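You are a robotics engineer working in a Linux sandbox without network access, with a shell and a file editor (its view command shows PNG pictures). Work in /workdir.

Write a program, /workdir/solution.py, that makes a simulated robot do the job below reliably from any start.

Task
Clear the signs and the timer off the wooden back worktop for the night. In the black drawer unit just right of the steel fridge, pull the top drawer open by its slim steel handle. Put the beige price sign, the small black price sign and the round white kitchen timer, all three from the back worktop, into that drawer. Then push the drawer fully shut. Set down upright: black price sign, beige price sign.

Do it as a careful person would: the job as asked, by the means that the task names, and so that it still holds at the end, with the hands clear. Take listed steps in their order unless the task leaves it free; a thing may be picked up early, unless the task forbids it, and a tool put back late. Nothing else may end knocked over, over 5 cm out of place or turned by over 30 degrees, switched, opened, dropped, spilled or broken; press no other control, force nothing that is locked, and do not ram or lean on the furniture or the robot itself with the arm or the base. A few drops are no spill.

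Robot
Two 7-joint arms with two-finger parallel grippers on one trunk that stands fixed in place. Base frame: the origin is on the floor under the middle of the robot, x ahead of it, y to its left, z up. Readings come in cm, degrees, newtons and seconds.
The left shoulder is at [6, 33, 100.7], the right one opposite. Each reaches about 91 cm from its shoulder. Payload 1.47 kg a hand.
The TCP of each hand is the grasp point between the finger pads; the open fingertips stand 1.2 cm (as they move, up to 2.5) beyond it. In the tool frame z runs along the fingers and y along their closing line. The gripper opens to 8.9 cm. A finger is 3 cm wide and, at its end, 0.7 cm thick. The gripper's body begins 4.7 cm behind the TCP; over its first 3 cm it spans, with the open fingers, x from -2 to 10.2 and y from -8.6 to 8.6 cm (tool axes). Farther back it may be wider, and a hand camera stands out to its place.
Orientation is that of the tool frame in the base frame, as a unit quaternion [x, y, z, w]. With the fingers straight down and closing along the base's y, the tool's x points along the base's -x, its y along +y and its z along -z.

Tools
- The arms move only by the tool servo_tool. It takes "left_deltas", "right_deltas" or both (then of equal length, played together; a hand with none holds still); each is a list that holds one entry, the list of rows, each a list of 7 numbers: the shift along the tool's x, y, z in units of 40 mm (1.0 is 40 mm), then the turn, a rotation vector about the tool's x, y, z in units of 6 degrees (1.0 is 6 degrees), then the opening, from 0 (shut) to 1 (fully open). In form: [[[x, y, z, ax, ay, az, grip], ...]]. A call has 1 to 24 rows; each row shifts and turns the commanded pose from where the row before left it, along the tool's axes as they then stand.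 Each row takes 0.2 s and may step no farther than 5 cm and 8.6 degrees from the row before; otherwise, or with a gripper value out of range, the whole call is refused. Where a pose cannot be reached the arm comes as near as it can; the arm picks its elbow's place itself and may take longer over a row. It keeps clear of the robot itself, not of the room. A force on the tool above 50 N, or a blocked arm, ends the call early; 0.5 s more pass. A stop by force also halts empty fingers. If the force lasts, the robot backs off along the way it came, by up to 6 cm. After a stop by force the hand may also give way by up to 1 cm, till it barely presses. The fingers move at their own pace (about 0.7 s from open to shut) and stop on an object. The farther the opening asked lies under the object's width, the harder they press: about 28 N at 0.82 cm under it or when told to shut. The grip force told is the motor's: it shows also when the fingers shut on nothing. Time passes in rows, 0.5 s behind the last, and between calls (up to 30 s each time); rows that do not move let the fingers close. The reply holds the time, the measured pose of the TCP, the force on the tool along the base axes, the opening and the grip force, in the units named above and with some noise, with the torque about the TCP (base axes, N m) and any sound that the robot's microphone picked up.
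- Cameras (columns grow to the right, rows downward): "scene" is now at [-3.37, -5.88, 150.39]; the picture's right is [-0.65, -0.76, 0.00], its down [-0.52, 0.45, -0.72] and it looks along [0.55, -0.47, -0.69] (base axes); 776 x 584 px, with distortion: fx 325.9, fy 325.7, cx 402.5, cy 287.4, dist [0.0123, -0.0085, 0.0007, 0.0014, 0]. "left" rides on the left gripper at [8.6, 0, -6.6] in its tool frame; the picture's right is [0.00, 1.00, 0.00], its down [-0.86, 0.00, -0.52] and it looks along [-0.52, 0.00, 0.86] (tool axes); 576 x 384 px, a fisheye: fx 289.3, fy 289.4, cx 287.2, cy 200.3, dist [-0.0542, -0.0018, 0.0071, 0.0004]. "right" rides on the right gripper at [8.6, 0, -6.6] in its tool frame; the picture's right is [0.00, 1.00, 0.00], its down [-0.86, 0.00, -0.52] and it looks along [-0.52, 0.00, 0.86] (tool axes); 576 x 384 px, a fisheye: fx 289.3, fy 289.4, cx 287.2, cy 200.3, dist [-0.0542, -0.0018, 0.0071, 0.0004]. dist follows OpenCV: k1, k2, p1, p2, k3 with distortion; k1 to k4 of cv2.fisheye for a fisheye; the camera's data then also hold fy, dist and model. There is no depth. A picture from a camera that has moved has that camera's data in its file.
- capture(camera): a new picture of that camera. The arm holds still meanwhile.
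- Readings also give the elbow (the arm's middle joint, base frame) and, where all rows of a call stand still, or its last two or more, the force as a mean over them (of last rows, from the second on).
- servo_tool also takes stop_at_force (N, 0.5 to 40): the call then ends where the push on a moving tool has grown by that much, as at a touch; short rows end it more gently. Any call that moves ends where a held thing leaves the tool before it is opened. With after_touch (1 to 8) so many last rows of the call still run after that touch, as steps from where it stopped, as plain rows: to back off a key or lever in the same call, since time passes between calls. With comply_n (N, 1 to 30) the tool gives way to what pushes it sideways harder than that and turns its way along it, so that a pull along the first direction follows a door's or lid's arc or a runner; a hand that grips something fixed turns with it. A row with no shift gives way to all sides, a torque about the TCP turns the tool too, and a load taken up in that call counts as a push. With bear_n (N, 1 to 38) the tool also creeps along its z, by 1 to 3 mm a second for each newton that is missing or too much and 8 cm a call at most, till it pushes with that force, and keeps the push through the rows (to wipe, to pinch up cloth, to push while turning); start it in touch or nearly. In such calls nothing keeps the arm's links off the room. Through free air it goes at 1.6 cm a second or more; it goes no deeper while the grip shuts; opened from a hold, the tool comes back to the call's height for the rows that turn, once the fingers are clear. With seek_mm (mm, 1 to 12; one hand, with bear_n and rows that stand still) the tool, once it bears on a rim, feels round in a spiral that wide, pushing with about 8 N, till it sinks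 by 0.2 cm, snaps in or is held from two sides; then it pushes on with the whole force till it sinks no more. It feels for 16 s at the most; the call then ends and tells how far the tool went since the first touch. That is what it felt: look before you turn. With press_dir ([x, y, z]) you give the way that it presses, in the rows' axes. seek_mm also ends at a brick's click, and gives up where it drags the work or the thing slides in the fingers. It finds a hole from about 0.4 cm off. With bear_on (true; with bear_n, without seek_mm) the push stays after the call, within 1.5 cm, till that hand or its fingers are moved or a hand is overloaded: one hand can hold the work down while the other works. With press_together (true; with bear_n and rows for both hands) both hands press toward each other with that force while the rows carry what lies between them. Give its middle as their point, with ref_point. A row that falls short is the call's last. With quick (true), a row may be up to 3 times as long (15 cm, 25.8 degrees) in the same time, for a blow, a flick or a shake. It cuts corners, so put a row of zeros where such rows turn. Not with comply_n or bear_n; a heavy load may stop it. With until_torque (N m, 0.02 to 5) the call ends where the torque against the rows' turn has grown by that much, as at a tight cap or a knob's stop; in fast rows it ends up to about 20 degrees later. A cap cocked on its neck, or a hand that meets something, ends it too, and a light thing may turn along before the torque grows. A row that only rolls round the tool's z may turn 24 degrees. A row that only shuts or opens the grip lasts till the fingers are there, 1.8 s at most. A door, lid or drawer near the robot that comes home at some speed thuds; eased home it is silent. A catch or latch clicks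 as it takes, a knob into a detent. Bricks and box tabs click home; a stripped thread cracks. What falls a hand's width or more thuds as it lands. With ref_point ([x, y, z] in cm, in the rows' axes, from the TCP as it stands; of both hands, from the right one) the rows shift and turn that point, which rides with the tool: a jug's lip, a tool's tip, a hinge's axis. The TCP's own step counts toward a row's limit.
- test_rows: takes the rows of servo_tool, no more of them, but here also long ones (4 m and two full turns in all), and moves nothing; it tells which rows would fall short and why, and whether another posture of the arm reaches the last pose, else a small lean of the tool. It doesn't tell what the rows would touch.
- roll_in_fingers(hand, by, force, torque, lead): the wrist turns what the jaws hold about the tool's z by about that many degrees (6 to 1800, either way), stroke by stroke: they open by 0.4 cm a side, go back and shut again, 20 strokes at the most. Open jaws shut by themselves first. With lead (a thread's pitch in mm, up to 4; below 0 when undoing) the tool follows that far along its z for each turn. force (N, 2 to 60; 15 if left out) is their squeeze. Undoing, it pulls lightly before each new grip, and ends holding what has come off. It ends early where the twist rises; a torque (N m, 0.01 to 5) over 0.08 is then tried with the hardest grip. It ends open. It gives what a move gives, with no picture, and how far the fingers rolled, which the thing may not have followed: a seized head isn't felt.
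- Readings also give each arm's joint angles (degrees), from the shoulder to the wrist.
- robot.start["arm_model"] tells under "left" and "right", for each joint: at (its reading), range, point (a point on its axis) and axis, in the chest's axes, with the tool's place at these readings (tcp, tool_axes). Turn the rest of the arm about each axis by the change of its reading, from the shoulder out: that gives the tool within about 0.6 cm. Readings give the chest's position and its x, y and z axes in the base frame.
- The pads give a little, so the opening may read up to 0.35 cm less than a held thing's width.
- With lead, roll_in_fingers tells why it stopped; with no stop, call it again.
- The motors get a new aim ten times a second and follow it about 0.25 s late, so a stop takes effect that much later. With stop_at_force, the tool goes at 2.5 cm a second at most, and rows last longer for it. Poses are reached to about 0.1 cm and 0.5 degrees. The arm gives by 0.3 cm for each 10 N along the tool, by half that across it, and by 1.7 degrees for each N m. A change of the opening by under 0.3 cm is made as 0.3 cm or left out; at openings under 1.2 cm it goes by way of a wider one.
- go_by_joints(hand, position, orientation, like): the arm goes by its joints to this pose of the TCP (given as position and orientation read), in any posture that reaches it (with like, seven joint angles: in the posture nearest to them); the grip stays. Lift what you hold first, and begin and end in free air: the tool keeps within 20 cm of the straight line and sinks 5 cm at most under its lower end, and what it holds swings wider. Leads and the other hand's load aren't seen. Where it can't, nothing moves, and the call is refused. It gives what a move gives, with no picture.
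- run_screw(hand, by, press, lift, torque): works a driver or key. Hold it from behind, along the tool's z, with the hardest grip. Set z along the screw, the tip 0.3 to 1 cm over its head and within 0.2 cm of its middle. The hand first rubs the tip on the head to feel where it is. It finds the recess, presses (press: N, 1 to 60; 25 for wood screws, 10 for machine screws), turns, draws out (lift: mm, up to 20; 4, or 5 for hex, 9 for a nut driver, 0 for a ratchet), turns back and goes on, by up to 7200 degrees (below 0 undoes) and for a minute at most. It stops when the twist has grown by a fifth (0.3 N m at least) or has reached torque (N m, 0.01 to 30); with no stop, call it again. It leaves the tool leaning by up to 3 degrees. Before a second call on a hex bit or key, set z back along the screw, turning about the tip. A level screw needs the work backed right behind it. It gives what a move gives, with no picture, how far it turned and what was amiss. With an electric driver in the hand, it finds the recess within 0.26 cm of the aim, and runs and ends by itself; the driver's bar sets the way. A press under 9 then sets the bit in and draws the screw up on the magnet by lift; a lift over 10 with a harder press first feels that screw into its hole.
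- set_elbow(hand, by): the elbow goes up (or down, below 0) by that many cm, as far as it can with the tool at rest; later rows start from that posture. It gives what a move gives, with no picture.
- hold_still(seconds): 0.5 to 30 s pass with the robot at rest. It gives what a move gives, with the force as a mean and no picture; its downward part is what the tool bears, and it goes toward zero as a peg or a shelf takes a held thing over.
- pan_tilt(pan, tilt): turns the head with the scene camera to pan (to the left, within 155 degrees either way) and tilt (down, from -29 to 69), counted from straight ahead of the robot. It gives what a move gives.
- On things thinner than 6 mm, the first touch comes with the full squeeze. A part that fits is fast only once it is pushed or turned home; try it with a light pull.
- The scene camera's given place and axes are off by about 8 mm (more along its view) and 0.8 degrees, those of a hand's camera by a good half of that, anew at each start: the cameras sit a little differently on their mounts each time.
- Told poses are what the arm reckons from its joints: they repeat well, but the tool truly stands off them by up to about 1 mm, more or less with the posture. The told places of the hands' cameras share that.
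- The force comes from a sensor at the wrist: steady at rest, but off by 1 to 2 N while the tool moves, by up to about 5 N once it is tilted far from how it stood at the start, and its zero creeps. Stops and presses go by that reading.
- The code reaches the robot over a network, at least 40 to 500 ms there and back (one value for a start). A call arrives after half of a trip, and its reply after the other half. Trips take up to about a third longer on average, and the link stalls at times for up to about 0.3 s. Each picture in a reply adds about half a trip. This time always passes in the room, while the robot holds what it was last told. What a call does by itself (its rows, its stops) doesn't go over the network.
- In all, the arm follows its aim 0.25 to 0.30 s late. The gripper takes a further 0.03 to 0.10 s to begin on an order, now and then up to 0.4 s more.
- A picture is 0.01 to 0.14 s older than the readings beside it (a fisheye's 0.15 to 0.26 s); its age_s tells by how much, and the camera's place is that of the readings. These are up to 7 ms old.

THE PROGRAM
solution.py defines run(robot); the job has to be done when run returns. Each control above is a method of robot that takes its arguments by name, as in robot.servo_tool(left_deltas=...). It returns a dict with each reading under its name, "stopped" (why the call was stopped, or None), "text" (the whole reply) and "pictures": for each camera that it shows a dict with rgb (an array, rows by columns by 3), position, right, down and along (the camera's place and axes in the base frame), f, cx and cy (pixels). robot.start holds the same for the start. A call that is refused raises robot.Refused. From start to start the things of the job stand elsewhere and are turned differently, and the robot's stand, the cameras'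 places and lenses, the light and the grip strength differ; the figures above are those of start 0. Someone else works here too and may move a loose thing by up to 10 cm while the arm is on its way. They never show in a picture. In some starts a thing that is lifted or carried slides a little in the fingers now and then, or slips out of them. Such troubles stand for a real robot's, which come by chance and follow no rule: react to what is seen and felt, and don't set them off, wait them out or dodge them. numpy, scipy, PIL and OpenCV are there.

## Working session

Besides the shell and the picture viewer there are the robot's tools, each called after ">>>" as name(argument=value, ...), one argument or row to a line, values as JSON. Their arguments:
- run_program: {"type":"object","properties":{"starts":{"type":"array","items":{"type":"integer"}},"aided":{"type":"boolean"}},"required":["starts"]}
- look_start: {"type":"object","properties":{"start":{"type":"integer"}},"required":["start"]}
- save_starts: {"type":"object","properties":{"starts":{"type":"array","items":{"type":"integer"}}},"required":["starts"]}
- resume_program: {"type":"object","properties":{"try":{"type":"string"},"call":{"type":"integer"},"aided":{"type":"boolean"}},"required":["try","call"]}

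Start 0 reads:
time_s: 0.0
left_position: [39.08, -1.97, 116.22]
left_orientation: [0.0, 1.0, 0.0, 0.0]
left_wrist_force: [0.0, 0.0, 0.0]
left_torque: [0.0, 0.0, 0.0]
left_grip_width: 8.88
left_gripper_force: 0.0
left_joint angles: [40.1, 4.1, 6.9, 79.9, -0.5, 96.0, -133.0]
left_elbow: [11.2, 27.82, 129.63]
right_position: [27.08, -28.29, 122.51]
right_orientation: [0.0, 1.0, 0.0, 0.0]
right_wrist_force: [0.0, 0.0, 0.0]
right_torque: [0.0, 0.0, 0.0]
right_grip_width: 8.88
right_gripper_force: 0.0
right_joint angles: [62.5, -45.4, -19.9, 105.3, -15.8, 117.5, -139.2]
right_elbow: [-0.4, -49.31, 124.79]
chest position: [-0.01, -0.0, 100.69]
chest axes: [[1.0, 0.0002, 0.0], [-0.0002, 1.0, 0.0], [0.0, 0.0, 1.0]]
head pan, tilt: [-40.7, 43.5]
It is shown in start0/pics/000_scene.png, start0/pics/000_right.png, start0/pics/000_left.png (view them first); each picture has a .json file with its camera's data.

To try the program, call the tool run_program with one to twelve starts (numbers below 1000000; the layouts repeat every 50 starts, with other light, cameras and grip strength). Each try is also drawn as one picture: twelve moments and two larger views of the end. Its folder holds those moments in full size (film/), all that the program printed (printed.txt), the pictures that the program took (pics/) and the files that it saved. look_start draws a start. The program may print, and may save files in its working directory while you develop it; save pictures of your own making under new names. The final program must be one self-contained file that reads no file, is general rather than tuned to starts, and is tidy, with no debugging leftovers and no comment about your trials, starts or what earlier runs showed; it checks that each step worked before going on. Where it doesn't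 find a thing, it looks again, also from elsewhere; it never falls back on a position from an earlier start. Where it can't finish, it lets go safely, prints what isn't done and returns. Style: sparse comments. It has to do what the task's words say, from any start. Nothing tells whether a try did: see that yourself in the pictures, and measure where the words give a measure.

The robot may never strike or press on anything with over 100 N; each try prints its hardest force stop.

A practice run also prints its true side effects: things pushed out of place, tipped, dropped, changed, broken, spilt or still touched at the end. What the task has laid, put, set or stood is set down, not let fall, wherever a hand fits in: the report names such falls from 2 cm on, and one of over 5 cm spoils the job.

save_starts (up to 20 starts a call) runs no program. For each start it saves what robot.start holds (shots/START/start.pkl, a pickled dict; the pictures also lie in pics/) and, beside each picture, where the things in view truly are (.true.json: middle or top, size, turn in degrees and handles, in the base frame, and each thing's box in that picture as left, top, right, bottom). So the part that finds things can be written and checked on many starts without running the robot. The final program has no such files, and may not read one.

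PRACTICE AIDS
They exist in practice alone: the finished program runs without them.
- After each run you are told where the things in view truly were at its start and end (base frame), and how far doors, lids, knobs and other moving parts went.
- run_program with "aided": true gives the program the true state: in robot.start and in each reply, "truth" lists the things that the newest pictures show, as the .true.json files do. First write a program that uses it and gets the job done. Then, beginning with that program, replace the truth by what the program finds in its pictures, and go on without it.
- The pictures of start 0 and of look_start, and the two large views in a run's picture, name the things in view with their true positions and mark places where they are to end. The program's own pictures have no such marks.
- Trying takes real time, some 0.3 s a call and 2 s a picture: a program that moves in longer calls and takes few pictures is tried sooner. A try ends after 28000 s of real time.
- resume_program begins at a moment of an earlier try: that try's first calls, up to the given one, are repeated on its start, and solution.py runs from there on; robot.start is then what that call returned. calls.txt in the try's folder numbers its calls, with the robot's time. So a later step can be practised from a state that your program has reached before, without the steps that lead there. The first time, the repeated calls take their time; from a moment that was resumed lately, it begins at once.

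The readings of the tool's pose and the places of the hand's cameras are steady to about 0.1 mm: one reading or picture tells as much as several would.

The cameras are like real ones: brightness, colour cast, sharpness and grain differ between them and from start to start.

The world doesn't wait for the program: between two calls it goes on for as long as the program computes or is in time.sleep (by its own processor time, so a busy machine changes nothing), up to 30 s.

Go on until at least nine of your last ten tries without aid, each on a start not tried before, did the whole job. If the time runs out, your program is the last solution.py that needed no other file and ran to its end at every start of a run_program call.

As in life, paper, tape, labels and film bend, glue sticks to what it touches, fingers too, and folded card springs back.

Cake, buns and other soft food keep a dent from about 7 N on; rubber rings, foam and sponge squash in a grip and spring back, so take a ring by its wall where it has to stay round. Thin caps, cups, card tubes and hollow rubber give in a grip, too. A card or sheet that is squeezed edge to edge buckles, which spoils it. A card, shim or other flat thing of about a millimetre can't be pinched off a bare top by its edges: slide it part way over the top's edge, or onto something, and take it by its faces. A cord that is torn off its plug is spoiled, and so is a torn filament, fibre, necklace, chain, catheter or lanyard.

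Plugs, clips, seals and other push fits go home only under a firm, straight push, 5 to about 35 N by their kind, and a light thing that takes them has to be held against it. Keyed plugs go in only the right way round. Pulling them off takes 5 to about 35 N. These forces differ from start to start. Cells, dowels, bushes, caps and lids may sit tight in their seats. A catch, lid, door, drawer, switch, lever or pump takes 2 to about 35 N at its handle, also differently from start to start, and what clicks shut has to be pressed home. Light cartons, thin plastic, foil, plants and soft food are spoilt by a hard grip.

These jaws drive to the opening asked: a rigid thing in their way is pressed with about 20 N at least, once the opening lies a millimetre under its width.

```bash
cd /workdir; ls -laR . | head -50; cat start0/pics/*.json; nproc; free -g; python3 -V; pip list 2>/dev/null
```

```text
.:
total 16
drwxr-xr-x  4 agent agent 4096 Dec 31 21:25 .
drwxr-xr-x 22 root  root  4096 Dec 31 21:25 ..
drwxr-xr-x  2 agent agent 4096 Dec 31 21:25 pics
drwxr-xr-x  3 agent agent 4096 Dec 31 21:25 start0

./pics:
total 8
drwxr-xr-x 2 agent agent 4096 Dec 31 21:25 .
drwxr-xr-x 4 agent agent 4096 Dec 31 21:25 ..

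./start0:
total 12
drwxr-xr-x 3 agent agent 4096 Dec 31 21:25 .
drwxr-xr-x 4 agent agent 4096 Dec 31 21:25 ..
drwxr-xr-x 2 agent agent 4096 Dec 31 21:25 pics

./start0/pics:
total 1244
drwxr-xr-x 2 agent agent   4096 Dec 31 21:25 .
drwxr-xr-x 3 agent agent   4096 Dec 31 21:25 ..
-rw-r--r-- 1 agent agent    270 Jan  1  1970 000_left.json
-rw-r--r-- 1 agent agent 344107 Jan  1  1970 000_left.png
-rw-r--r-- 1 agent agent    269 Jan  1  1970 000_right.json
-rw-r--r-- 1 agent agent 325588 Jan  1  1970 000_right.png
-rw-r--r-- 1 agent agent    274 Jan  1  1970 000_scene.json
-rw-r--r-- 1 agent agent 574701 Jan  1  1970 000_scene.png
{"position": [30.41, -1.97, 122.82], "right": [-0.0018, 1.0, 0.0003], "down": [0.8561, 0.0014, 0.5169], "along": [0.5169, 0.0012, -0.8561], "f": 289.3, "cx": 287.2, "cy": 200.3, "fy": 289.4, "dist": [-0.0542, -0.0018, 0.0071, 0.0004], "model": "fisheye", "age_s": 0.181}{"position": [18.49, -28.24, 129.1], "right": [-0.0011, 1.0, 0.0014], "down": [0.8564, 0.0002, 0.5163], "along": [0.5163, 0.0018, -0.8564], "f": 289.3, "cx": 287.2, "cy": 200.3, "fy": 289.4, "dist": [-0.0542, -0.0018, 0.0071, 0.0004], "model": "fisheye", "age_s": 0.17}{"position": [-3.37, -5.88, 150.39], "right": [-0.6521, -0.7581, 0.0], "down": [-0.5222, 0.4491, -0.725], "along": [0.5496, -0.4728, -0.6887], "f": 325.9, "cx": 402.5, "cy": 287.4, "fy": 325.7, "dist": [0.0123, -0.0085, 0.0007, 0.0014, 0], "model": "radial", "age_s": 0.031}2
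               total        used        free      shared  buff/cache   available
Mem:               3           0           3           0           0           3
Swap:              0           0           0
Python 3.13.15
```

View /workdir/start0/pics/000_scene.png

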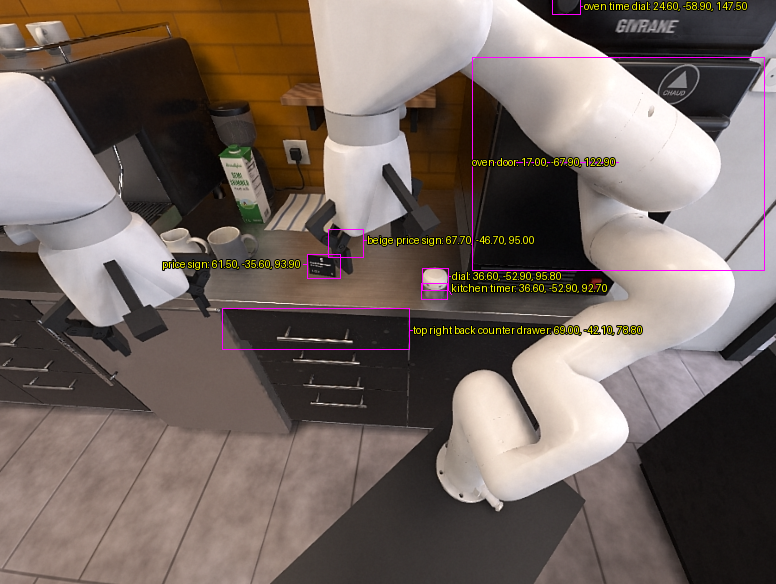

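View /workdir/start0/pics/000_right.png

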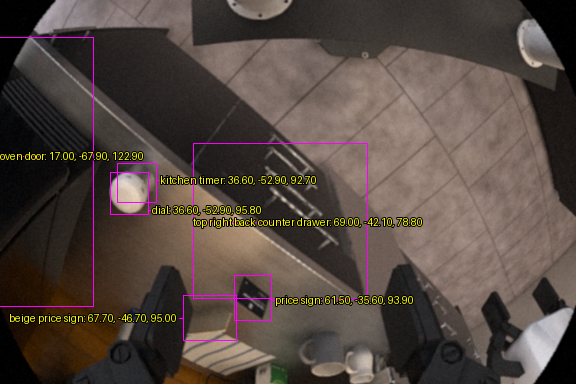

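View /workdir/start0/pics/000_left.png

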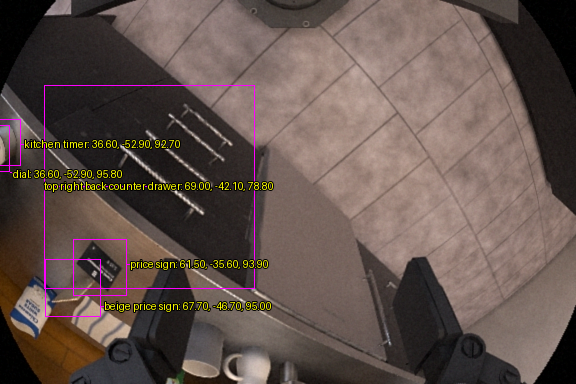

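>>> save_starts(
  starts=[0,1,2,3,4,5,6,7,8,9,10,11,12,13,14,15,16,17,18,19],
)

```text
shots/0: start.pkl, pics/000_scene.true.json, pics/000_right.true.json, pics/000_left.true.json
shots/1: start.pkl, pics/000_scene.true.json, pics/000_right.true.json, pics/000_left.true.json
shots/2: start.pkl, pics/000_scene.true.json, pics/000_right.true.json, pics/000_left.true.json
shots/3: start.pkl, pics/000_scene.true.json, pics/000_right.true.json, pics/000_left.true.json
shots/4: start.pkl, pics/000_scene.true.json, pics/000_right.true.json, pics/000_left.true.json
shots/5: start.pkl, pics/000_scene.true.json, pics/000_right.true.json, pics/000_left.true.json
shots/6: start.pkl, pics/000_scene.true.json, pics/000_right.true.json, pics/000_left.true.json
shots/7: start.pkl, pics/000_scene.true.json, pics/000_right.true.json, pics/000_left.true.json
shots/8: start.pkl, pics/000_scene.true.json, pics/000_right.true.json, pics/000_left.true.json
shots/9: start.pkl, pics/000_scene.true.json, pics/000_right.true.json, pics/000_left.true.json
shots/10: start.pkl, pics/000_scene.true.json, pics/000_right.true.json, pics/000_left.true.json
shots/11: start.pkl, pics/000_scene.true.json, pics/000_right.true.json, pics/000_left.true.json
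shots/12: start.pkl, pics/000_scene.true.json, pics/000_right.true.json, pics/000_left.true.json
shots/13: start.pkl, pics/000_scene.true.json, pics/000_right.true.json, pics/000_left.true.json
shots/14: start.pkl, pics/000_scene.true.json, pics/000_right.true.json, pics/000_left.true.json
shots/15: start.pkl, pics/000_scene.true.json, pics/000_right.true.json, pics/000_left.true.json
shots/16: start.pkl, pics/000_scene.true.json, pics/000_right.true.json, pics/000_left.true.json
shots/17: start.pkl, pics/000_scene.true.json, pics/000_right.true.json, pics/000_left.true.json
shots/18: start.pkl, pics/000_scene.true.json, pics/000_right.true.json, pics/000_left.true.json
shots/19: start.pkl, pics/000_scene.true.json, pics/000_right.true.json, pics/000_left.true.json
```

```bash
cd /workdir; ls -R shots | head -40; python3 -c "
import numpy, scipy, cv2, PIL; print(numpy.__version__, scipy.__version__, cv2.__version__, PIL.__version__)"; python3 -c "import matplotlib"; python3 -c "import torch"; python3 -c "import sklearn"; which gcc g++
```

```text
shots:
0
1
10
11
12
13
14
15
16
17
18
19
2
3
4
5
6
7
8
9

shots/0:
pics
start.pkl

shots/0/pics:
000_left.json
000_left.png
000_left.true.json
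000_right.json
000_right.png
000_right.true.json
000_scene.json
000_scene.png
000_scene.true.json

shots/1:
pics
start.pkl
2.3.5 1.16.1 4.12.0 12.3.0Traceback (most recent call last):
  File "<string>", line 1, in <module>
    import matplotlib
ModuleNotFoundError: No module named 'matplotlib'
Traceback (most recent call last):
  File "<string>", line 1, in <module>
    import torch
ModuleNotFoundError: No module named 'torch'
Traceback (most recent call last):
  File "<string>", line 1, in <module>
    import sklearn
ModuleNotFoundError: No module named 'sklearn'
which: no gcc in (/usr/local/sbin:/usr/local/bin:/usr/sbin:/usr/bin:/sbin:/bin)
which: no g++ in (/usr/local/sbin:/usr/local/bin:/usr/sbin:/usr/bin:/sbin:/bin)
```

```bash
cd /workdir; cat shots/0/pics/000_scene.true.json; echo; python3 -c "
import pickle
s=pickle.load(open('shots/0/start.pkl','rb'))
for k,v in s.items():
    if k=='pictures':
        for c,p in v.items(): print(c,{a:(b.shape if a=='rgb' else b) for a,b in p.items()})
    else: print(k,':',v)
"
```

```text
{"time_s": 0.0, "things": [{"name": "top right back counter drawer", "centre": [69.0, -42.1, 78.8], "handles": [[51.6, -24.7, 80.5]], "moves": "slides", "axis": [-0.71, 0.71, 0.0], "now": 3.0, "shut_open": [0.0, 47.5], "box": [222, 308, 409, 349]}, {"name": "kitchen timer", "centre": [36.6, -52.9, 92.7], "size": [6.2, 6.2, 3.4], "yaw": -51.0, "tilt": 0, "foot_top_z": [91.0, 94.4], "box": [421, 283, 447, 299]}, {"name": "price sign", "centre": [61.5, -35.6, 93.9], "size": [7.8, 2.7, 5.7], "yaw": -143.0, "tilt": 0, "foot_top_z": [91.0, 96.7], "box": [307, 254, 340, 278]}, {"name": "beige price sign", "centre": [67.7, -46.7, 95.0], "size": [12.0, 4.2, 8.1], "yaw": 109.0, "tilt": 0, "foot_top_z": [91.0, 99.1], "box": [328, 229, 363, 257]}, {"name":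 "dial", "centre": [36.6, -52.9, 95.8], "moves": "turns", "axis": [0.0, 0.0, -1.0], "pivot": [36.6, -52.9, 94.9], "now": 0.0, "shut_open": [0.0, 355.0], "box": [422, 268, 448, 290]}, {"name": "oven time dial", "centre": [24.6, -58.9, 147.5], "handles": [[24.4, -58.7, 147.5]], "moves": "turns", "axis": [0.71, -0.71, 0.0], "pivot": [25.4, -59.7, 147.5], "now": 0.0, "shut_open": [0.0, 180.0], "box": [552, -17, 580, 14]}, {"name": "oven door", "centre": [17.0, -67.9, 122.9], "handles": [[13.2, -64.1, 134.5]], "moves": "turns", "axis": [-0.71, -0.71, 0.0], "pivot": [17.1, -68.0, 104.8], "now": 0.0, "shut_open": [0.0, 88.0], "box": [472, 57, 764, 270]}]}
stopped : None
text : time_s: 0.0
left_position: [39.08, -1.97, 116.22]
left_orientation: [0.0, 1.0, 0.0, 0.0]
left_wrist_force: [0.0, 0.0, 0.0]
left_torque: [0.0, 0.0, 0.0]
left_grip_width: 8.88
left_gripper_force: 0.0
left_joint angles: [40.1, 4.1, 6.9, 79.9, -0.5, 96.0, -133.0]
left_elbow: [11.2, 27.82, 129.63]
right_position: [27.08, -28.29, 122.51]
right_orientation: [0.0, 1.0, 0.0, 0.0]
right_wrist_force: [0.0, 0.0, 0.0]
right_torque: [0.0, 0.0, 0.0]
right_grip_width: 8.88
right_gripper_force: 0.0
right_joint angles: [62.5, -45.4, -19.9, 105.3, -15.8, 117.5, -139.2]
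right_elbow: [-0.4, -49.31, 124.79]
chest position: [-0.01, -0.0, 100.69]
chest axes: [[1.0, 0.0002, 0.0], [-0.0002, 1.0, 0.0], [0.0, 0.0, 1.0]]
head pan, tilt: [-40.7, 43.5]
time_s : 0.0
left_position : [39.08, -1.97, 116.22]
left_orientation : [0.0, 1.0, 0.0, 0.0]
left_wrist_force : [0.0, 0.0, 0.0]
left_torque : [0.0, 0.0, 0.0]
left_grip_width : 8.88
left_gripper_force : 0.0
left_joint angles : [40.1, 4.1, 6.9, 79.9, -0.5, 96.0, -133.0]
left_elbow : [11.2, 27.82, 129.63]
right_position : [27.08, -28.29, 122.51]
right_orientation : [0.0, 1.0, 0.0, 0.0]
right_wrist_force : [0.0, 0.0, 0.0]
right_torque : [0.0, 0.0, 0.0]
right_grip_width : 8.88
right_gripper_force : 0.0
right_joint angles : [62.5, -45.4, -19.9, 105.3, -15.8, 117.5, -139.2]
right_elbow : [-0.4, -49.31, 124.79]
chest position : [-0.01, -0.0, 100.69]
chest axes : [[1.0, 0.0002, 0.0], [-0.0002, 1.0, 0.0], [0.0, 0.0, 1.0]]
head pan, tilt : [-40.7, 43.5]
scene {'position': array([ -3.37,  -5.88, 150.39]), 'right': array([-0.6521, -0.7581,  0.    ]), 'down': array([-0.5222,  0.4491, -0.725 ]), 'along': array([ 0.5496, -0.4728, -0.6887]), 'f': 325.9, 'cx': 402.5, 'cy': 287.4, 'fy': 325.7, 'dist': array([ 0.0123, -0.0085,  0.0007,  0.0014,  0.    ]), 'model': 'radial', 'age_s': 0.031, 'rgb': (584, 776, 3)}
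right {'position': array([ 18.49, -28.24, 129.1 ]), 'right': array([-0.0011,  1.    ,  0.0014]), 'down': array([8.564e-01, 2.000e-04, 5.163e-01]), 'along': array([ 0.5163,  0.0018, -0.8564]), 'f': 289.3, 'cx': 287.2, 'cy': 200.3, 'fy': 289.4, 'dist': array([-0.0542, -0.0018,  0.0071,  0.0004]), 'model': 'fisheye', 'age_s': 0.17, 'rgb': (384, 576, 3)}
left {'position': array([ 30.41,  -1.97, 122.82]), 'right': array([-1.8e-03,  1.0e+00,  3.0e-04]), 'down': array([0.8561, 0.0014, 0.5169]), 'along': array([ 0.5169,  0.0012, -0.8561]), 'f': 289.3, 'cx': 287.2, 'cy': 200.3, 'fy': 289.4, 'dist': array([-0.0542, -0.0018,  0.0071,  0.0004]), 'model': 'fisheye', 'age_s': 0.181, 'rgb': (384, 576, 3)}
arm_model : {'left': {'at': [40.12, 4.08, 6.91, 79.87, -0.5, 96.03, -133.0], 'range': [[-175.0, 175.0], [-116.0, 118.0], [-175.0, 175.0], [-3.0, 181.0], [-175.0, 175.0], [-95.0, 178.0], [-175.0, 175.0]], 'point': [[6.0, 33.0, 0.0], [6.0, 33.0, 0.0], [7.59, 31.66, 29.23], [11.16, 27.82, 28.86], [33.89, 3.58, 40.19], [33.89, 3.58, 40.19], [39.08, -1.98, 30.5]], 'axis': [[0.0, 0.0, -1.0], [0.6444, 0.7647, 0.0], [-0.0544, 0.0458, -0.9975], [0.7316, 0.6817, -0.0086], [-0.6786, 0.7268, -0.1059], [0.7309, 0.6824, 0.0002], [-0.0007, 0.0005, 1.0]], 'slides': [False, False, False, False, False, False, False], 'tcp': [39.09, -1.99, 15.52], 'tool_axes': [[-1.0, -0.0006, -0.0007], [-0.0006, 1.0, -0.0005], [0.0007, -0.0005, -1.0]]}, 'right': {'at': [62.51, -45.45, -19.9, 105.27, -15.82, 117.47, -139.2], 'range': [[-175.0, 175.0], [-116.0, 118.0], [-175.0, 175.0], [-3.0, 181.0], [-175.0, 175.0], [-95.0, 178.0], [-175.0, 175.0]], 'point': [[6.0, -33.0, 0.0], [6.0, -33.0, 0.0], [-3.64, -51.52, 20.56], [-0.45, -49.27, 24.07], [21.33, -33.28, 46.5], [21.33, -33.28, 46.5], [27.08, -28.31, 36.8]], 'axis':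 [[0.0, 0.0, 1.0], [-0.8871, 0.4615, 0.0], [-0.3289, -0.6322, 0.7016], [-0.7239, 0.6458, 0.2425], [0.6716, 0.5795, 0.4617], [-0.6535, 0.7569, 0.0007], [-0.0001, 0.0008, -1.0]], 'slides': [False, False, False, False, False, False, False], 'tcp': [27.08, -28.29, 21.82], 'tool_axes': [[-1.0, -0.0001, 0.0001], [-0.0001, 1.0, 0.0008], [-0.0001, 0.0008, -1.0]]}}
```

```bash
cd /workdir; python3 -c "
import cv2,numpy as np
for k in range(0,20,4):
    ims=[cv2.imread(f'shots/{i}/pics/000_scene.png') for i in range(k,k+4)]
    print([i.shape for i in ims])
    ims=[cv2.resize(i,(776,584)) for i in ims]
    cv2.imwrite(f'pics/m{k}.png',np.vstack([np.hstack(ims[:2]),np.hstack(ims[2:])]))
"
```

```text
[(584, 776, 3), (584, 776, 3), (584, 776, 3), (584, 776, 3)]
[(584, 776, 3), (584, 776, 3), (584, 776, 3), (584, 776, 3)]
[(584, 776, 3), (584, 776, 3), (584, 776, 3), (584, 776, 3)]
[(584, 776, 3), (584, 776, 3), (584, 776, 3), (584, 776, 3)]
[(584, 776, 3), (584, 776, 3), (584, 776, 3), (584, 776, 3)]
```

View /workdir/pics/m0.png

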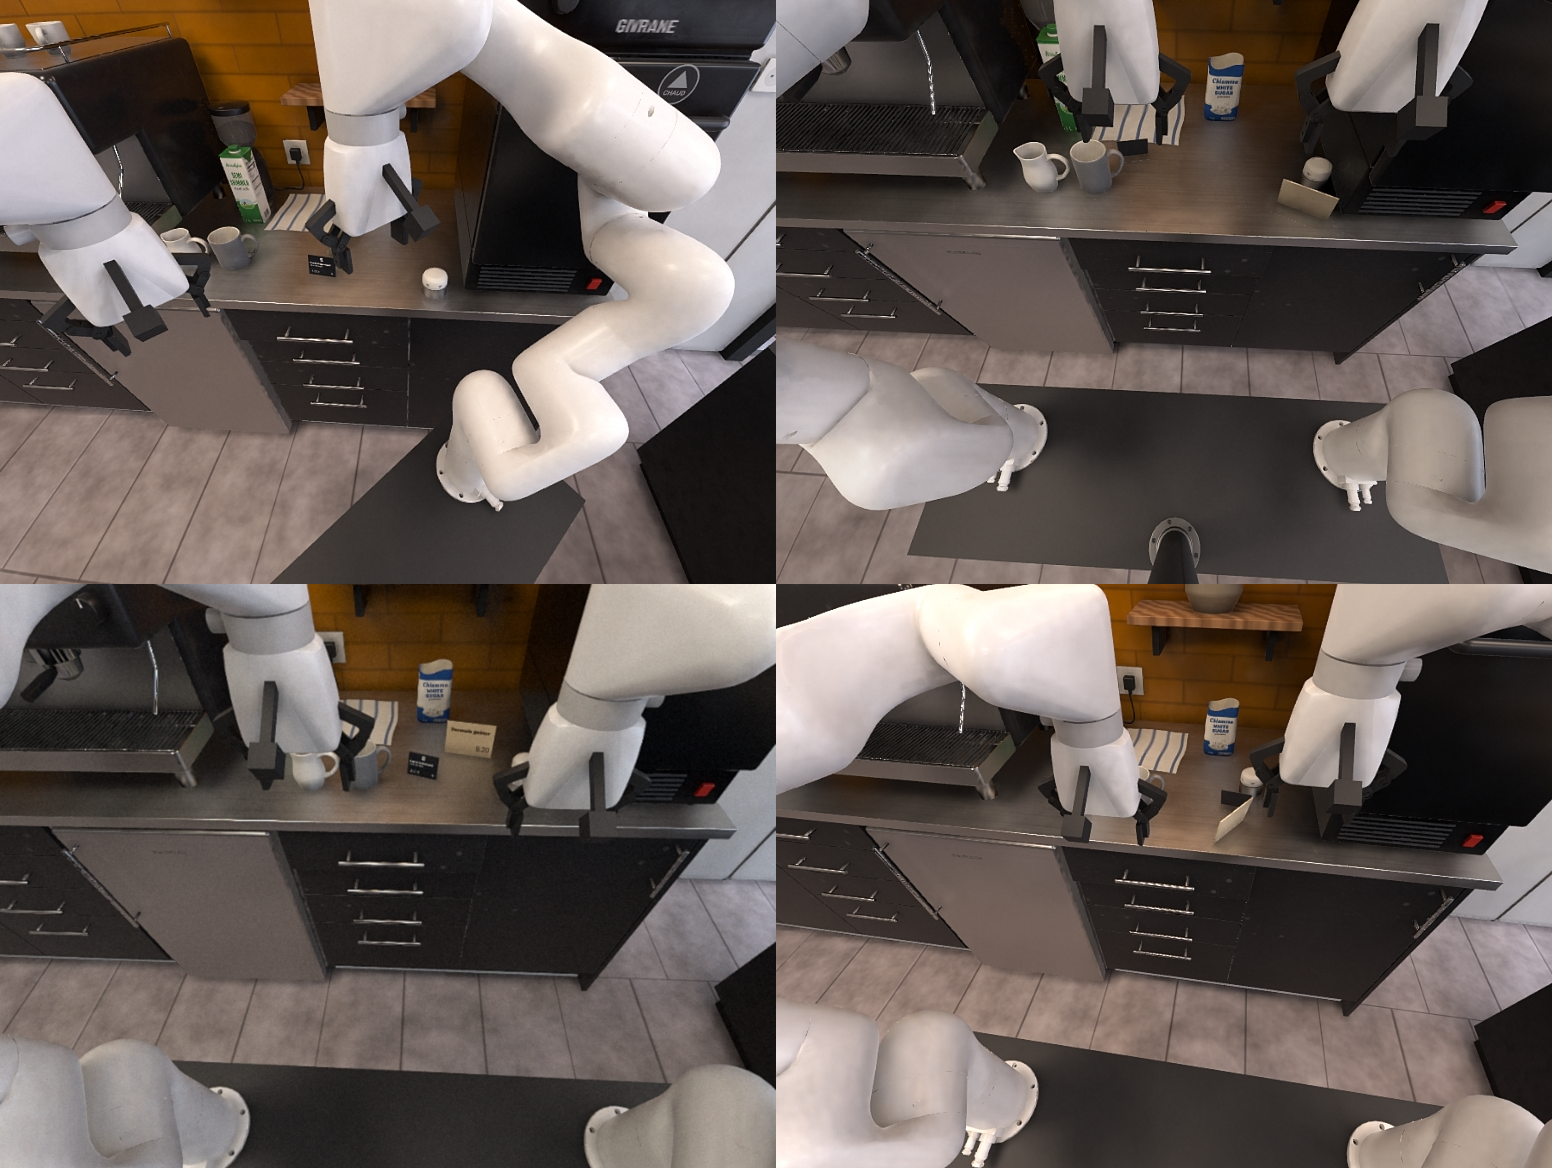

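View /workdir/pics/m4.png

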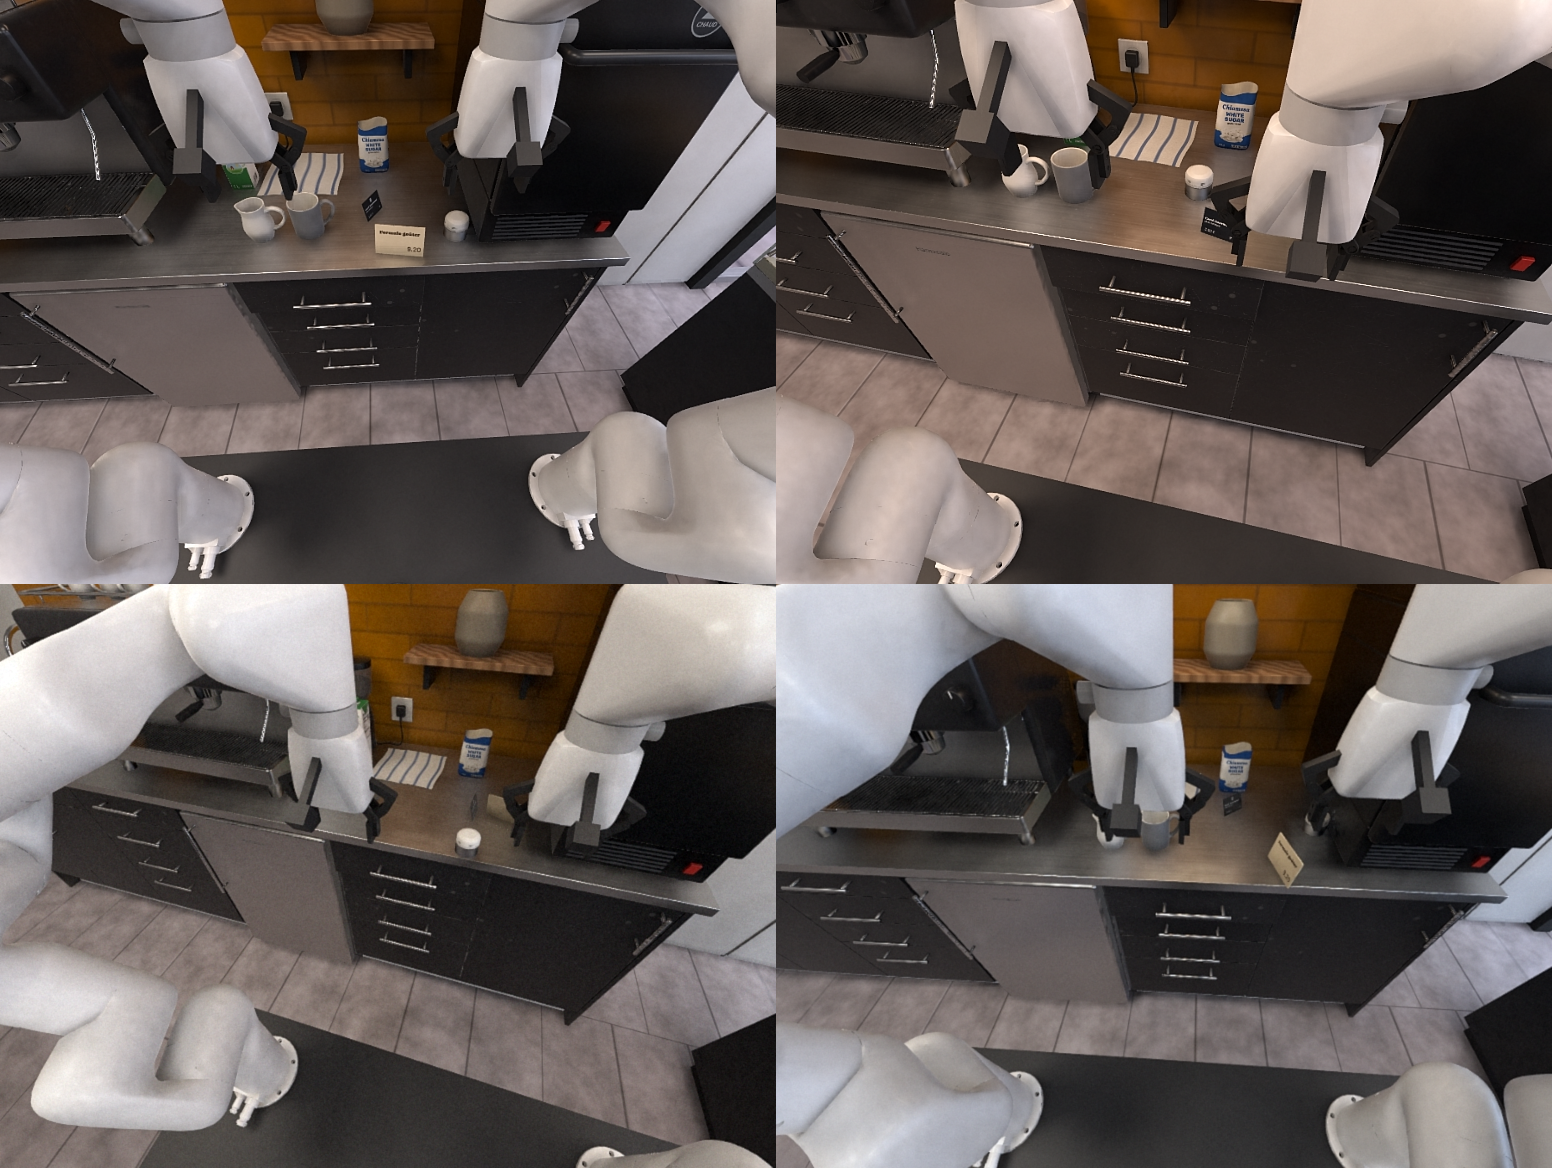

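>>> save_starts(
  starts=[20,21,22,23,24,25,26,27,28,29],
)

```text
shots/20: start.pkl, pics/000_scene.true.json, pics/000_right.true.json, pics/000_left.true.json
shots/21: start.pkl, pics/000_scene.true.json, pics/000_right.true.json, pics/000_left.true.json
shots/22: start.pkl, pics/000_scene.true.json, pics/000_right.true.json, pics/000_left.true.json
shots/23: start.pkl, pics/000_scene.true.json, pics/000_right.true.json, pics/000_left.true.json
shots/24: start.pkl, pics/000_scene.true.json, pics/000_right.true.json, pics/000_left.true.json
shots/25: start.pkl, pics/000_scene.true.json, pics/000_right.true.json, pics/000_left.true.json
shots/26: start.pkl, pics/000_scene.true.json, pics/000_right.true.json, pics/000_left.true.json
shots/27: start.pkl, pics/000_scene.true.json, pics/000_right.true.json, pics/000_left.true.json
shots/28: start.pkl, pics/000_scene.true.json, pics/000_right.true.json, pics/000_left.true.json
shots/29: start.pkl, pics/000_scene.true.json, pics/000_right.true.json, pics/000_left.true.json
```

```bash
cd /workdir; cat > tab.py <<'E'
import json,pickle,numpy as np,glob
names=set()
for i in range(30):
    th={}
    for c in ['scene','right','left']:
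        for t in json.load(open(f'shots/{i}/pics/000_{c}.true.json'))['things']: th[t['name']]=t
    names|=set(th)
    s=pickle.load(open(f'shots/{i}/start.pkl','rb'))
    d=th['top right back counter drawer']
    a=np.array(d['axis'][:2]); a/=np.linalg.norm(a)
    X=-a; Y=np.array([-X[1],X[0]]); yaw=np.degrees(np.arctan2(X[1],X[0]))
    h=np.array(d['handles'][0]); o=h[:2]-a*d['now']
    L=lambda p:np.round([(np.array(p[:2])-o)@X,(np.array(p[:2])-o)@Y],1)
    out=f"{i:2d} yaw{yaw:6.1f} h{h} now{d['now']} base{L([0,0])} "
    for n in ['kitchen timer','price sign','beige price sign']:
        if n in th:
            t=th[n]; out+=f"| {L(t['centre'])} {(t['yaw']-yaw+180)%360-180:.0f} "
        else: out+='| -- '
    print(out)
    print('      ',s['left_position'],s['right_position'],s['head pan, tilt'],s['pictures']['scene']['position'],s['chest position'], [th[n]['size'] for n in ['kitchen timer','price sign','beige price sign'] if n in th] if i<6 else '')
print(names)
E
python3 tab.py
```

```text
 0 yaw -45.0 h[ 51.6 -24.7  80.5] now3.0 base[-57. -19.] | [  6.3 -30.5] -6 | [11.7 -0.7] -98 | [23.9 -4.2] 154 
       [39.08, -1.97, 116.22] [27.08, -28.29, 122.51] [-40.7, 43.5] [ -3.37  -5.88 150.39] [-0.01, -0.0, 100.69] [[6.2, 6.2, 3.4], [7.8, 2.7, 5.7], [12.0, 4.2, 8.1]]
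 1 yaw  -0.0 h[44.   4.  80.5] now3.0 base[-47.  -4.] | [ 17.1 -33.8] 97 | [24.6 10.7] 103 | [  6.2 -29.2] 63 
       [38.06, 9.01, 121.31] [34.35, -18.69, 123.49] [2.4, 58.8] [ -2.86   0.3  148.21] [-0.02, 0.01, 100.7] [[6.2, 6.2, 3.4], [7.8, 2.7, 5.7], [12.0, 4.2, 8.1]]
 2 yaw  -0.0 h[59.   9.  80.5] now3.0 base[-62.  -9.] | [ 15.9 -33.2] 117 | [17.5 -9.4] -110 | [ 28.  -21.1] -103 
       [36.68, 13.77, 121.62] [35.5, -16.68, 115.55] [3.9, 50.8] [ -1.93   0.57 149.3 ] [0.01, 0.01, 100.71] [[6.2, 6.2, 3.4], [7.8, 2.7, 5.7], [12.0, 4.2, 8.1]]
 3 yaw  -0.0 h[54.  14.  80.5] now3.0 base[-57. -14.] | [ 24.9 -21.9] -150 | [ 16.3 -17.9] 81 | [  6.2 -18.3] 145 
       [35.95, 15.63, 114.47] [37.45, -11.33, 120.45] [7.5, 49.2] [ -1.81   1.1  149.53] [0.01, -0.01, 100.7] [[6.2, 6.2, 3.4], [7.8, 2.7, 5.7], [12.0, 4.2, 8.1]]
 4 yaw  -0.0 h[49.  14.  80.5] now3.0 base[-52. -14.] | [ 10.9 -33. ] 125 | [ 20.9 -10.9] -32 | [  5.9 -18.1] -100 
       [35.56, 16.52, 124.83] [36.28, -14.66, 124.22] [-2.6, 50.4] [ -1.88  -0.37 149.35] [0.01, 0.01, 100.7] [[6.2, 6.2, 3.4], [7.8, 2.7, 5.7], [12.0, 4.2, 8.1]]
 5 yaw  -0.0 h[54.  19.  80.5] now3.0 base[-57. -19.] | [21.1 -6.9] 174 | [  7.8 -13.7] -106 | [ 16.4 -23.3] 77 
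       [32.91, 21.23, 124.82] [31.81, -3.98, 118.15] [11.6, 48.8] [ -1.87   1.71 149.59] [-0.01, -0.0, 100.7] [[6.2, 6.2, 3.4], [7.8, 2.7, 5.7], [12.0, 4.2, 8.1]]
 6 yaw  -0.0 h[59.  19.  80.5] now3.0 base[-62. -19.] | [  3.  -16.1] -12 | [ 20.1 -15.3] -5 | [ 18.2 -24.7] 71 
       [32.79, 21.4, 119.94] [38.11, -9.12, 120.01] [16.0, 46.9] [ -1.84   2.4  149.88] [-0.02, -0.0, 100.72] 
 7 yaw  -0.0 h[49.  -1.  80.5] now3.0 base[-52.   1.] | [ 22.7 -34.5] 1 | [ 31.2 -10.7] -51 | [  5.2 -23. ] -165 
       [31.41, 6.53, 123.24] [33.3, -20.71, 124.75] [3.7, 46.3] [ -1.47   0.56 149.97] [0.01, -0.01, 100.7] 
 8 yaw  -0.0 h[49.   9.  80.5] now3.0 base[-52.  -9.] | [ 36.9 -22.8] -67 | [ 13.  -22.7] 109 | [30.  -7.8] 49 
       [35.99, 15.53, 119.63] [36.25, -14.82, 118.97] [-1.4, 56.6] [ -2.59  -0.18 148.48] [-0.01, -0.01, 100.7] 
 9 yaw -45.0 h[ 51.6 -31.8  80.5] now3.0 base[-62. -14.] | [ 18.7 -13.9] -31 | [28.6 21.6] -94 | [22.3  2.5] -16 
       [32.02, -0.82, 119.46] [38.41, -44.93, 121.76] [-25.1, 48.0] [ -2.42  -3.63 149.71] [-0.02, 0.0, 100.7] 
10 yaw  -0.0 h[54.  14.  80.5] now3.0 base[-57. -14.] | [ 18.5 -22.7] -89 | [ 28.6 -14.1] -149 | [  4.4 -14.1] -132 
       [34.5, 18.62, 121.55] [37.61, -10.65, 119.76] [15.6, 43.7] [ -1.53   2.41 150.37] [0.01, -0.01, 100.71] 
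11 yaw  -0.0 h[54.  14.  80.5] now3.0 base[-57. -14.] | [  9.1 -29.1] 137 | [17.3  5.1] 175 | [ 25.4 -15.5] 116 
       [33.21, 20.77, 124.58] [36.94, -12.94, 124.22] [0.5, 54.6] [-2.3400e+00  7.0000e-02  1.4876e+02] [-0.02, 0.01, 100.69] 
12 yaw  -0.0 h[54.   9.  80.5] now3.0 base[-57.  -9.] | [ 17.8 -22.9] -35 | [17.6  8. ] -106 | [ 17.7 -11. ] -147 
       [35.32, 16.94, 119.94] [36.8, -13.25, 118.77] [3.6, 54.4] [ -2.33   0.5  148.78] [0.01, 0.01, 100.7] 
13 yaw  -0.0 h[59.  19.  80.5] now3.0 base[-62. -19.] | [  3.4 -20.9] -108 | [ 5.8 -5.6] 172 | [ 23.9 -17.7] -128 
       [33.77, 19.83, 124.77] [37.49, -11.37, 115.59] [0.2, 53.8] [-2.2500e+00  2.0000e-02  1.4887e+02] [0.02, 0.01, 100.7] 
14 yaw  -0.0 h[54.   9.  80.5] now3.0 base[-57.  -9.] | [ 15.9 -13.8] -176 | [11.2  6.9] -126 | [18.4  7.8] 93 
       [33.16, 20.78, 116.53] [31.63, -5.12, 124.37] [2.8, 50.7] [ -1.91   0.41 149.31] [-0.0, -0.01, 100.7] 
15 yaw  -0.0 h[59.  19.  80.5] now3.0 base[-62. -19.] | [ 23.7 -13.7] -68 | [2.4 1. ] -52 | [  8.7 -10.3] -41 
       [38.49, 25.7, 115.5] [38.51, -7.12, 114.59] [19.1, 42.5] [ -1.6    2.97 150.55] [-0.0, 0.01, 100.7] 
16 yaw  -0.0 h[54.  14.  80.5] now3.0 base[-57. -14.] | [ 15.2 -28.3] -41 | [ 13.2 -19.1] -15 | [30.8 -8.5] 1 
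       [33.77, 19.98, 119.15] [36.97, -12.95, 123.55] [0.2, 55.1] [-2.4000e+00  3.0000e-02  1.4869e+02] [-0.0, -0.01, 100.72] 
17 yaw  45.0 h[56.6  5.7 80.5] now3.0 base[-47.1  36. ] | [ 4.8 -6.8] 166 | [2.4 4.4] 129 | [ 23.8 -21.4] -122 
       [36.39, 14.44, 124.86] [36.83, -13.28, 115.69] [-2.7, 52.5] [ -2.12  -0.39 149.04] [-0.0, 0.0, 100.69] 
18 yaw  -0.0 h[ 54.  -16.   80.5] now3.0 base[-57.  16.] | [ 9.9 -8. ] -54 | [ 3.8 11.6] -22 | [ 24.9 -32.3] -9 
       [39.09, 2.02, 115.66] [32.44, -33.04, 122.25] [-24.6, 51.9] [ -2.77  -3.4  149.15] [-0.0, 0.02, 100.72] 
19 yaw -45.0 h[ 51.6 -24.7  80.5] now3.0 base[-57. -19.] | [ 27.5 -26.2] 20 | [22.3  9.6] 118 | [ 10.9 -24.6] -38 
       [31.8, -3.06, 116.66] [39.14, -51.63, 118.1] [-35.2, 53.8] [ -3.71  -4.58 148.86] [-0.01, -0.01, 100.71] 
20 yaw  -0.0 h[54.  14.  80.5] now3.0 base[-57. -14.] | [27.1 -7.8] -65 | [ 2.5 -1.7] 55 | [  5.1 -14.1] 149 
       [32.2, 22.23, 122.15] [37.98, -9.45, 116.46] [3.1, 49.3] [ -1.76   0.45 149.52] [0.02, -0.0, 100.69] 
21 yaw  -0.0 h[49.   9.  80.5] now3.0 base[-52.  -9.] | [ 15.6 -19.2] -125 | [23.9 -2.2] -134 | [5.5 2.3] 149 
       [35.77, 15.95, 118.94] [31.11, -7.63, 124.37] [-8.3, 49.0] [ -1.81  -1.23 149.56] [-0.02, -0.02, 100.69] 
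22 yaw -45.0 h[ 48.1 -21.2  80.5] now3.0 base[-52. -19.] | [28.  -8.7] -14 | [4.6 7.2] -81 | [ 12.7 -22.8] -99 
       [38.63, -5.89, 121.58] [33.37, -45.36, 120.27] [-31.5, 51.2] [ -3.17  -4.3  149.23] [0.01, -0.01, 100.7] 
23 yaw  -0.0 h[39.  -1.  80.5] now3.0 base[-42.   1.] | [ 25.7 -34.1] -162 | [2.2 4. ] 59 | [ 10.4 -34.5] -165 
       [41.47, 51.51, 115.8] [31.77, -22.84, 125.11] [-20.7, 54.3] [ -2.82  -2.79 148.8 ] [-0.0, -0.0, 100.69] 
24 yaw  -0.0 h[54.   9.  80.5] now3.0 base[-57.  -9.] | [  8.7 -10.4] -110 | [25.7 -0.6] -3 | [ 18.1 -23.5] -98 
       [33.78, 19.87, 121.49] [36.08, -15.15, 119.54] [0.4, 47.3] [-1.5500e+00  6.0000e-02  1.4982e+02] [-0.01, 0.01, 100.68] 
25 yaw  -0.0 h[54.   9.  80.5] now3.0 base[-57.  -9.] | [10.9  3.5] 81 | [ 4.4 30.2] 54 | [16.6 -6.3] 28 
       [32.05, 22.47, 115.42] [31.82, -3.86, 117.74] [7.1, 50.3] [ -1.91   1.03 149.37] [0.0, 0.0, 100.71] 
26 yaw  -0.0 h[49.  14.  80.5] now3.0 base[-52. -14.] | [ 18.2 -23.7] 17 | [24.7 -2.8] 52 | [ 27.4 -24.5] -104 
       [35.65, 16.21, 118.65] [36.64, -13.73, 125.07] [15.7, 57.0] [ -2.91   2.04 148.43] [-0.01, 0.01, 100.7] 
27 yaw  -0.0 h[49.   9.  80.5] now3.0 base[-52.  -9.] | [ 30.4 -29.8] 135 | [  3.6 -25.1] 155 | [ 19.3 -22. ] -120 
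       [37.32, 11.74, 121.06] [33.93, -19.58, 116.28] [4.8, 53.0] [ -2.19   0.68 148.97] [0.0, 0.02, 100.71] 
28 yaw -45.0 h[ 48.1 -28.3  80.5] now3.0 base[-57. -14.] | [  5.7 -15.9] 6 | [ 12.8 -25. ] 49 | [ 30.4 -26.2] 137 
       [31.63, -5.1, 119.73] [34.51, -41.71, 120.28] [-29.4, 54.8] [ -3.38  -3.85 148.73] [-0.0, -0.0, 100.71] 
29 yaw  -0.0 h[49.   9.  80.5] now3.0 base[-52.  -9.] | [ 24.4 -29.9] 54 | [ 3.7 11.4] -101 | [ 26.1 -12.9] -19 
       [34.27, 18.87, 123.33] [37.28, -12.02, 120.36] [9.6, 52.1] [ -2.18   1.35 149.1 ] [-0.01, -0.01, 100.71] 
{'dial', 'top right back counter drawer', 'kitchen timer', 'beige price sign', 'price sign', 'milk jug', 'oven door', 'mug', 'oven time dial'}
```

>>> look_start(
  start=4,
)

```text
time_s: 0.0
left_position: [35.56, 16.52, 124.83]
left_orientation: [-0.001, 1.0, -0.001, 0.001]
left_wrist_force: [0.0, 0.0, 0.0]
left_torque: [0.0, 0.0, 0.0]
left_grip_width: 8.89
left_gripper_force: 0.1
left_joint angles: [67.5, -19.2, -26.5, 85.7, -9.1, 111.2, -141.0]
left_elbow: [6.21, 38.71, 129.88]
right_position: [36.28, -14.66, 124.22]
right_orientation: [0.0, 1.0, 0.0, 0.001]
right_wrist_force: [0.0, 0.0, 0.0]
right_torque: [0.0, 0.0, 0.0]
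right_grip_width: 8.89
right_gripper_force: 0.0
right_joint angles: [67.8, -16.5, -26.8, 84.9, -7.9, 109.6, -140.7]
right_elbow: [6.7, -37.39, 130.06]
chest position: [0.01, 0.01, 100.7]
chest axes: [[1.0, 0.0, 0.0], [0.0, 1.0, 0.0], [0.0, 0.0, 1.0]]
head pan, tilt: [-2.6, 50.4]
pictures: runs/003_start4/pics/000_scene.png, runs/003_start4/pics/000_right.png, runs/003_start4/pics/000_left.png
```

View /workdir/runs/003_start4/pics/000_scene.png

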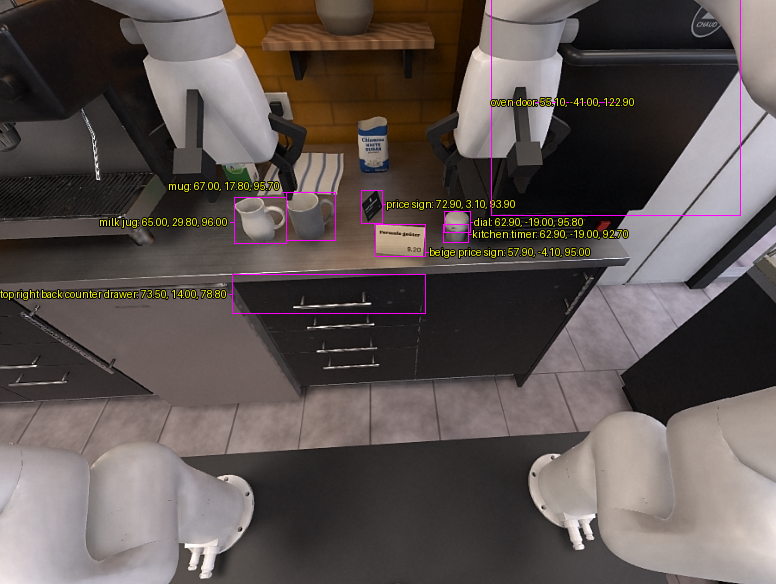

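```bash
cd /workdir; python3 -c "
import cv2,numpy as np
ims=[np.hstack([cv2.imread(f'shots/{i}/pics/000_{c}.png') for c in ['left','right']]) for i in [1,17,23]]
cv2.imwrite('pics/a.png',np.vstack(ims))
ims=[cv2.imread(f'shots/{i}/pics/000_scene.png') for i in [17,18,23,25]]
cv2.imwrite(f'pics/b.png',np.vstack([np.hstack(ims[:2]),np.hstack(ims[2:])]))
"; grep -h -o '{"name": "m[^}]*}' shots/*/pics/*.true.json | sort | uniq | head; for i in 1 2 3 4; do grep -o '{"name": "top[^}]*}' shots/$i/pics/000_scene.true.json;grep -o '{"name": "oven door[^}]*}' shots/$i/pics/000_scene.true.json; done
```

```text
{"name": "milk jug", "centre": [53.8, 31.1, 96.0], "size": [11.5, 7.5, 10.0], "yaw": -45.0, "tilt": 0, "foot_top_z": [91.0, 101.0], "handles": [[57.5, 27.3, 97.4]], "box": [188, 206, 251, 265]}
{"name": "milk jug", "centre": [53.8, 31.1, 96.0], "size": [11.5, 7.5, 10.0], "yaw": -45.0, "tilt": 0, "foot_top_z": [91.0, 101.0], "handles": [[57.5, 27.3, 97.4]], "box": [366, 188, 434, 258]}
{"name": "milk jug", "centre": [53.8, 31.1, 96.0], "size": [11.5, 7.5, 10.0], "yaw": -45.0, "tilt": 0, "foot_top_z": [91.0, 101.0], "handles": [[57.5, 27.3, 97.4]], "box": [510, 209, 568, 278]}
{"name": "milk jug", "centre": [55.0, 19.4, 96.0], "size": [11.5, 7.5, 10.0], "yaw": -90.0, "tilt": 0, "foot_top_z": [91.0, 101.0], "handles": [[55.0, 14.0, 97.4]], "box": [176, 234, 242, 284]}
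{"name": "milk jug", "centre": [55.0, 19.4, 96.0], "size": [11.5, 7.5, 10.0], "yaw": -90.0, "tilt": 0, "foot_top_z": [91.0, 101.0], "handles": [[55.0, 14.0, 97.4]], "box": [46, 203, 118, 281]}
{"name": "milk jug", "centre": [55.0, 19.4, 96.0], "size": [11.5, 7.5, 10.0], "yaw": -90.0, "tilt": 0, "foot_top_z": [91.0, 101.0], "handles": [[55.0, 14.0, 97.4]], "box": [473, 213, 525, 271]}
{"name": "milk jug", "centre": [60.0, 33.1, 96.0], "size": [11.5, 7.5, 10.0], "yaw": -90.0, "tilt": 0, "foot_top_z": [91.0, 101.0], "handles": [[60.0, 27.7, 97.4]], "box": [237, 142, 294, 194]}
{"name": "milk jug", "centre": [60.0, 33.1, 96.0], "size": [11.5, 7.5, 10.0], "yaw": -90.0, "tilt": 0, "foot_top_z": [91.0, 101.0], "handles": [[60.0, 27.7, 97.4]], "box": [409, 224, 470, 292]}
{"name": "milk jug", "centre": [60.0, 33.1, 96.0], "size": [11.5, 7.5, 10.0], "yaw": -90.0, "tilt": 0, "foot_top_z": [91.0, 101.0], "handles": [[60.0, 27.7, 97.4]], "box": [499, 226, 544, 281]}
{"name": "milk jug", "centre": [65.0, 24.7, 96.0], "size": [11.5, 7.5, 10.0], "yaw": -90.0, "tilt": 0, "foot_top_z": [91.0, 101.0], "handles": [[65.0, 19.3, 97.4]], "box": [286, 151, 343, 200]}
{"name": "top right back counter drawer", "centre": [68.5, 4.0, 78.8], "handles": [[44.0, 4.0, 80.5]], "moves": "slides", "axis": [-1.0, 0.0, 0.0], "now": 3.0, "shut_open": [0.0, 47.5], "box": [291, 237, 498, 277]}
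{"name": "oven door", "centre": [50.1, -51.0, 122.9], "handles": [[44.6, -51.0, 134.5]], "moves": "turns", "axis": [0.0, -1.0, 0.0], "pivot": [50.2, -51.0, 104.8], "now": 0.0, "shut_open": [0.0, 88.0], "box": [593, -26, 820, 193]}
{"name": "top right back counter drawer", "centre": [83.5, 9.0, 78.8], "handles": [[59.0, 9.0, 80.5]], "moves": "slides", "axis": [-1.0, 0.0, 0.0], "now": 3.0, "shut_open": [0.0, 47.5], "box": [277, 246, 488, 289]}
{"name": "oven door", "centre": [65.1, -46.0, 122.9], "handles": [[59.6, -46.0, 134.5]], "moves": "turns", "axis": [0.0, -1.0, 0.0], "pivot": [65.2, -46.0, 104.8], "now": 0.0, "shut_open": [0.0, 88.0], "box": [633, 76, 814, 187]}
{"name": "top right back counter drawer", "centre": [78.6, 14.0, 78.8], "handles": [[54.0, 14.0, 80.5]], "moves": "slides", "axis": [-1.0, 0.0, 0.0], "now": 3.0, "shut_open": [0.0, 47.5], "box": [285, 262, 480, 316]}
{"name": "oven door", "centre": [60.1, -41.0, 122.9], "handles": [[54.6, -41.0, 134.5]], "moves": "turns", "axis": [0.0, -1.0, 0.0], "pivot": [60.2, -41.0, 104.8], "now": 0.0, "shut_open": [0.0, 88.0], "box": [583, 40, 817, 243]}
{"name": "top right back counter drawer", "centre": [73.5, 14.0, 78.8], "handles": [[49.0, 14.0, 80.5]], "moves": "slides", "axis": [-1.0, 0.0, 0.0], "now": 3.0, "shut_open": [0.0, 47.5], "box": [232, 274, 425, 313]}
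{"name": "oven door", "centre": [55.1, -41.0, 122.9], "handles": [[49.6, -41.0, 134.5]], "moves": "turns", "axis": [0.0, -1.0, 0.0], "pivot": [55.2, -41.0, 104.8], "now": 0.0, "shut_open": [0.0, 88.0], "box": [491, -15, 740, 215]}
```

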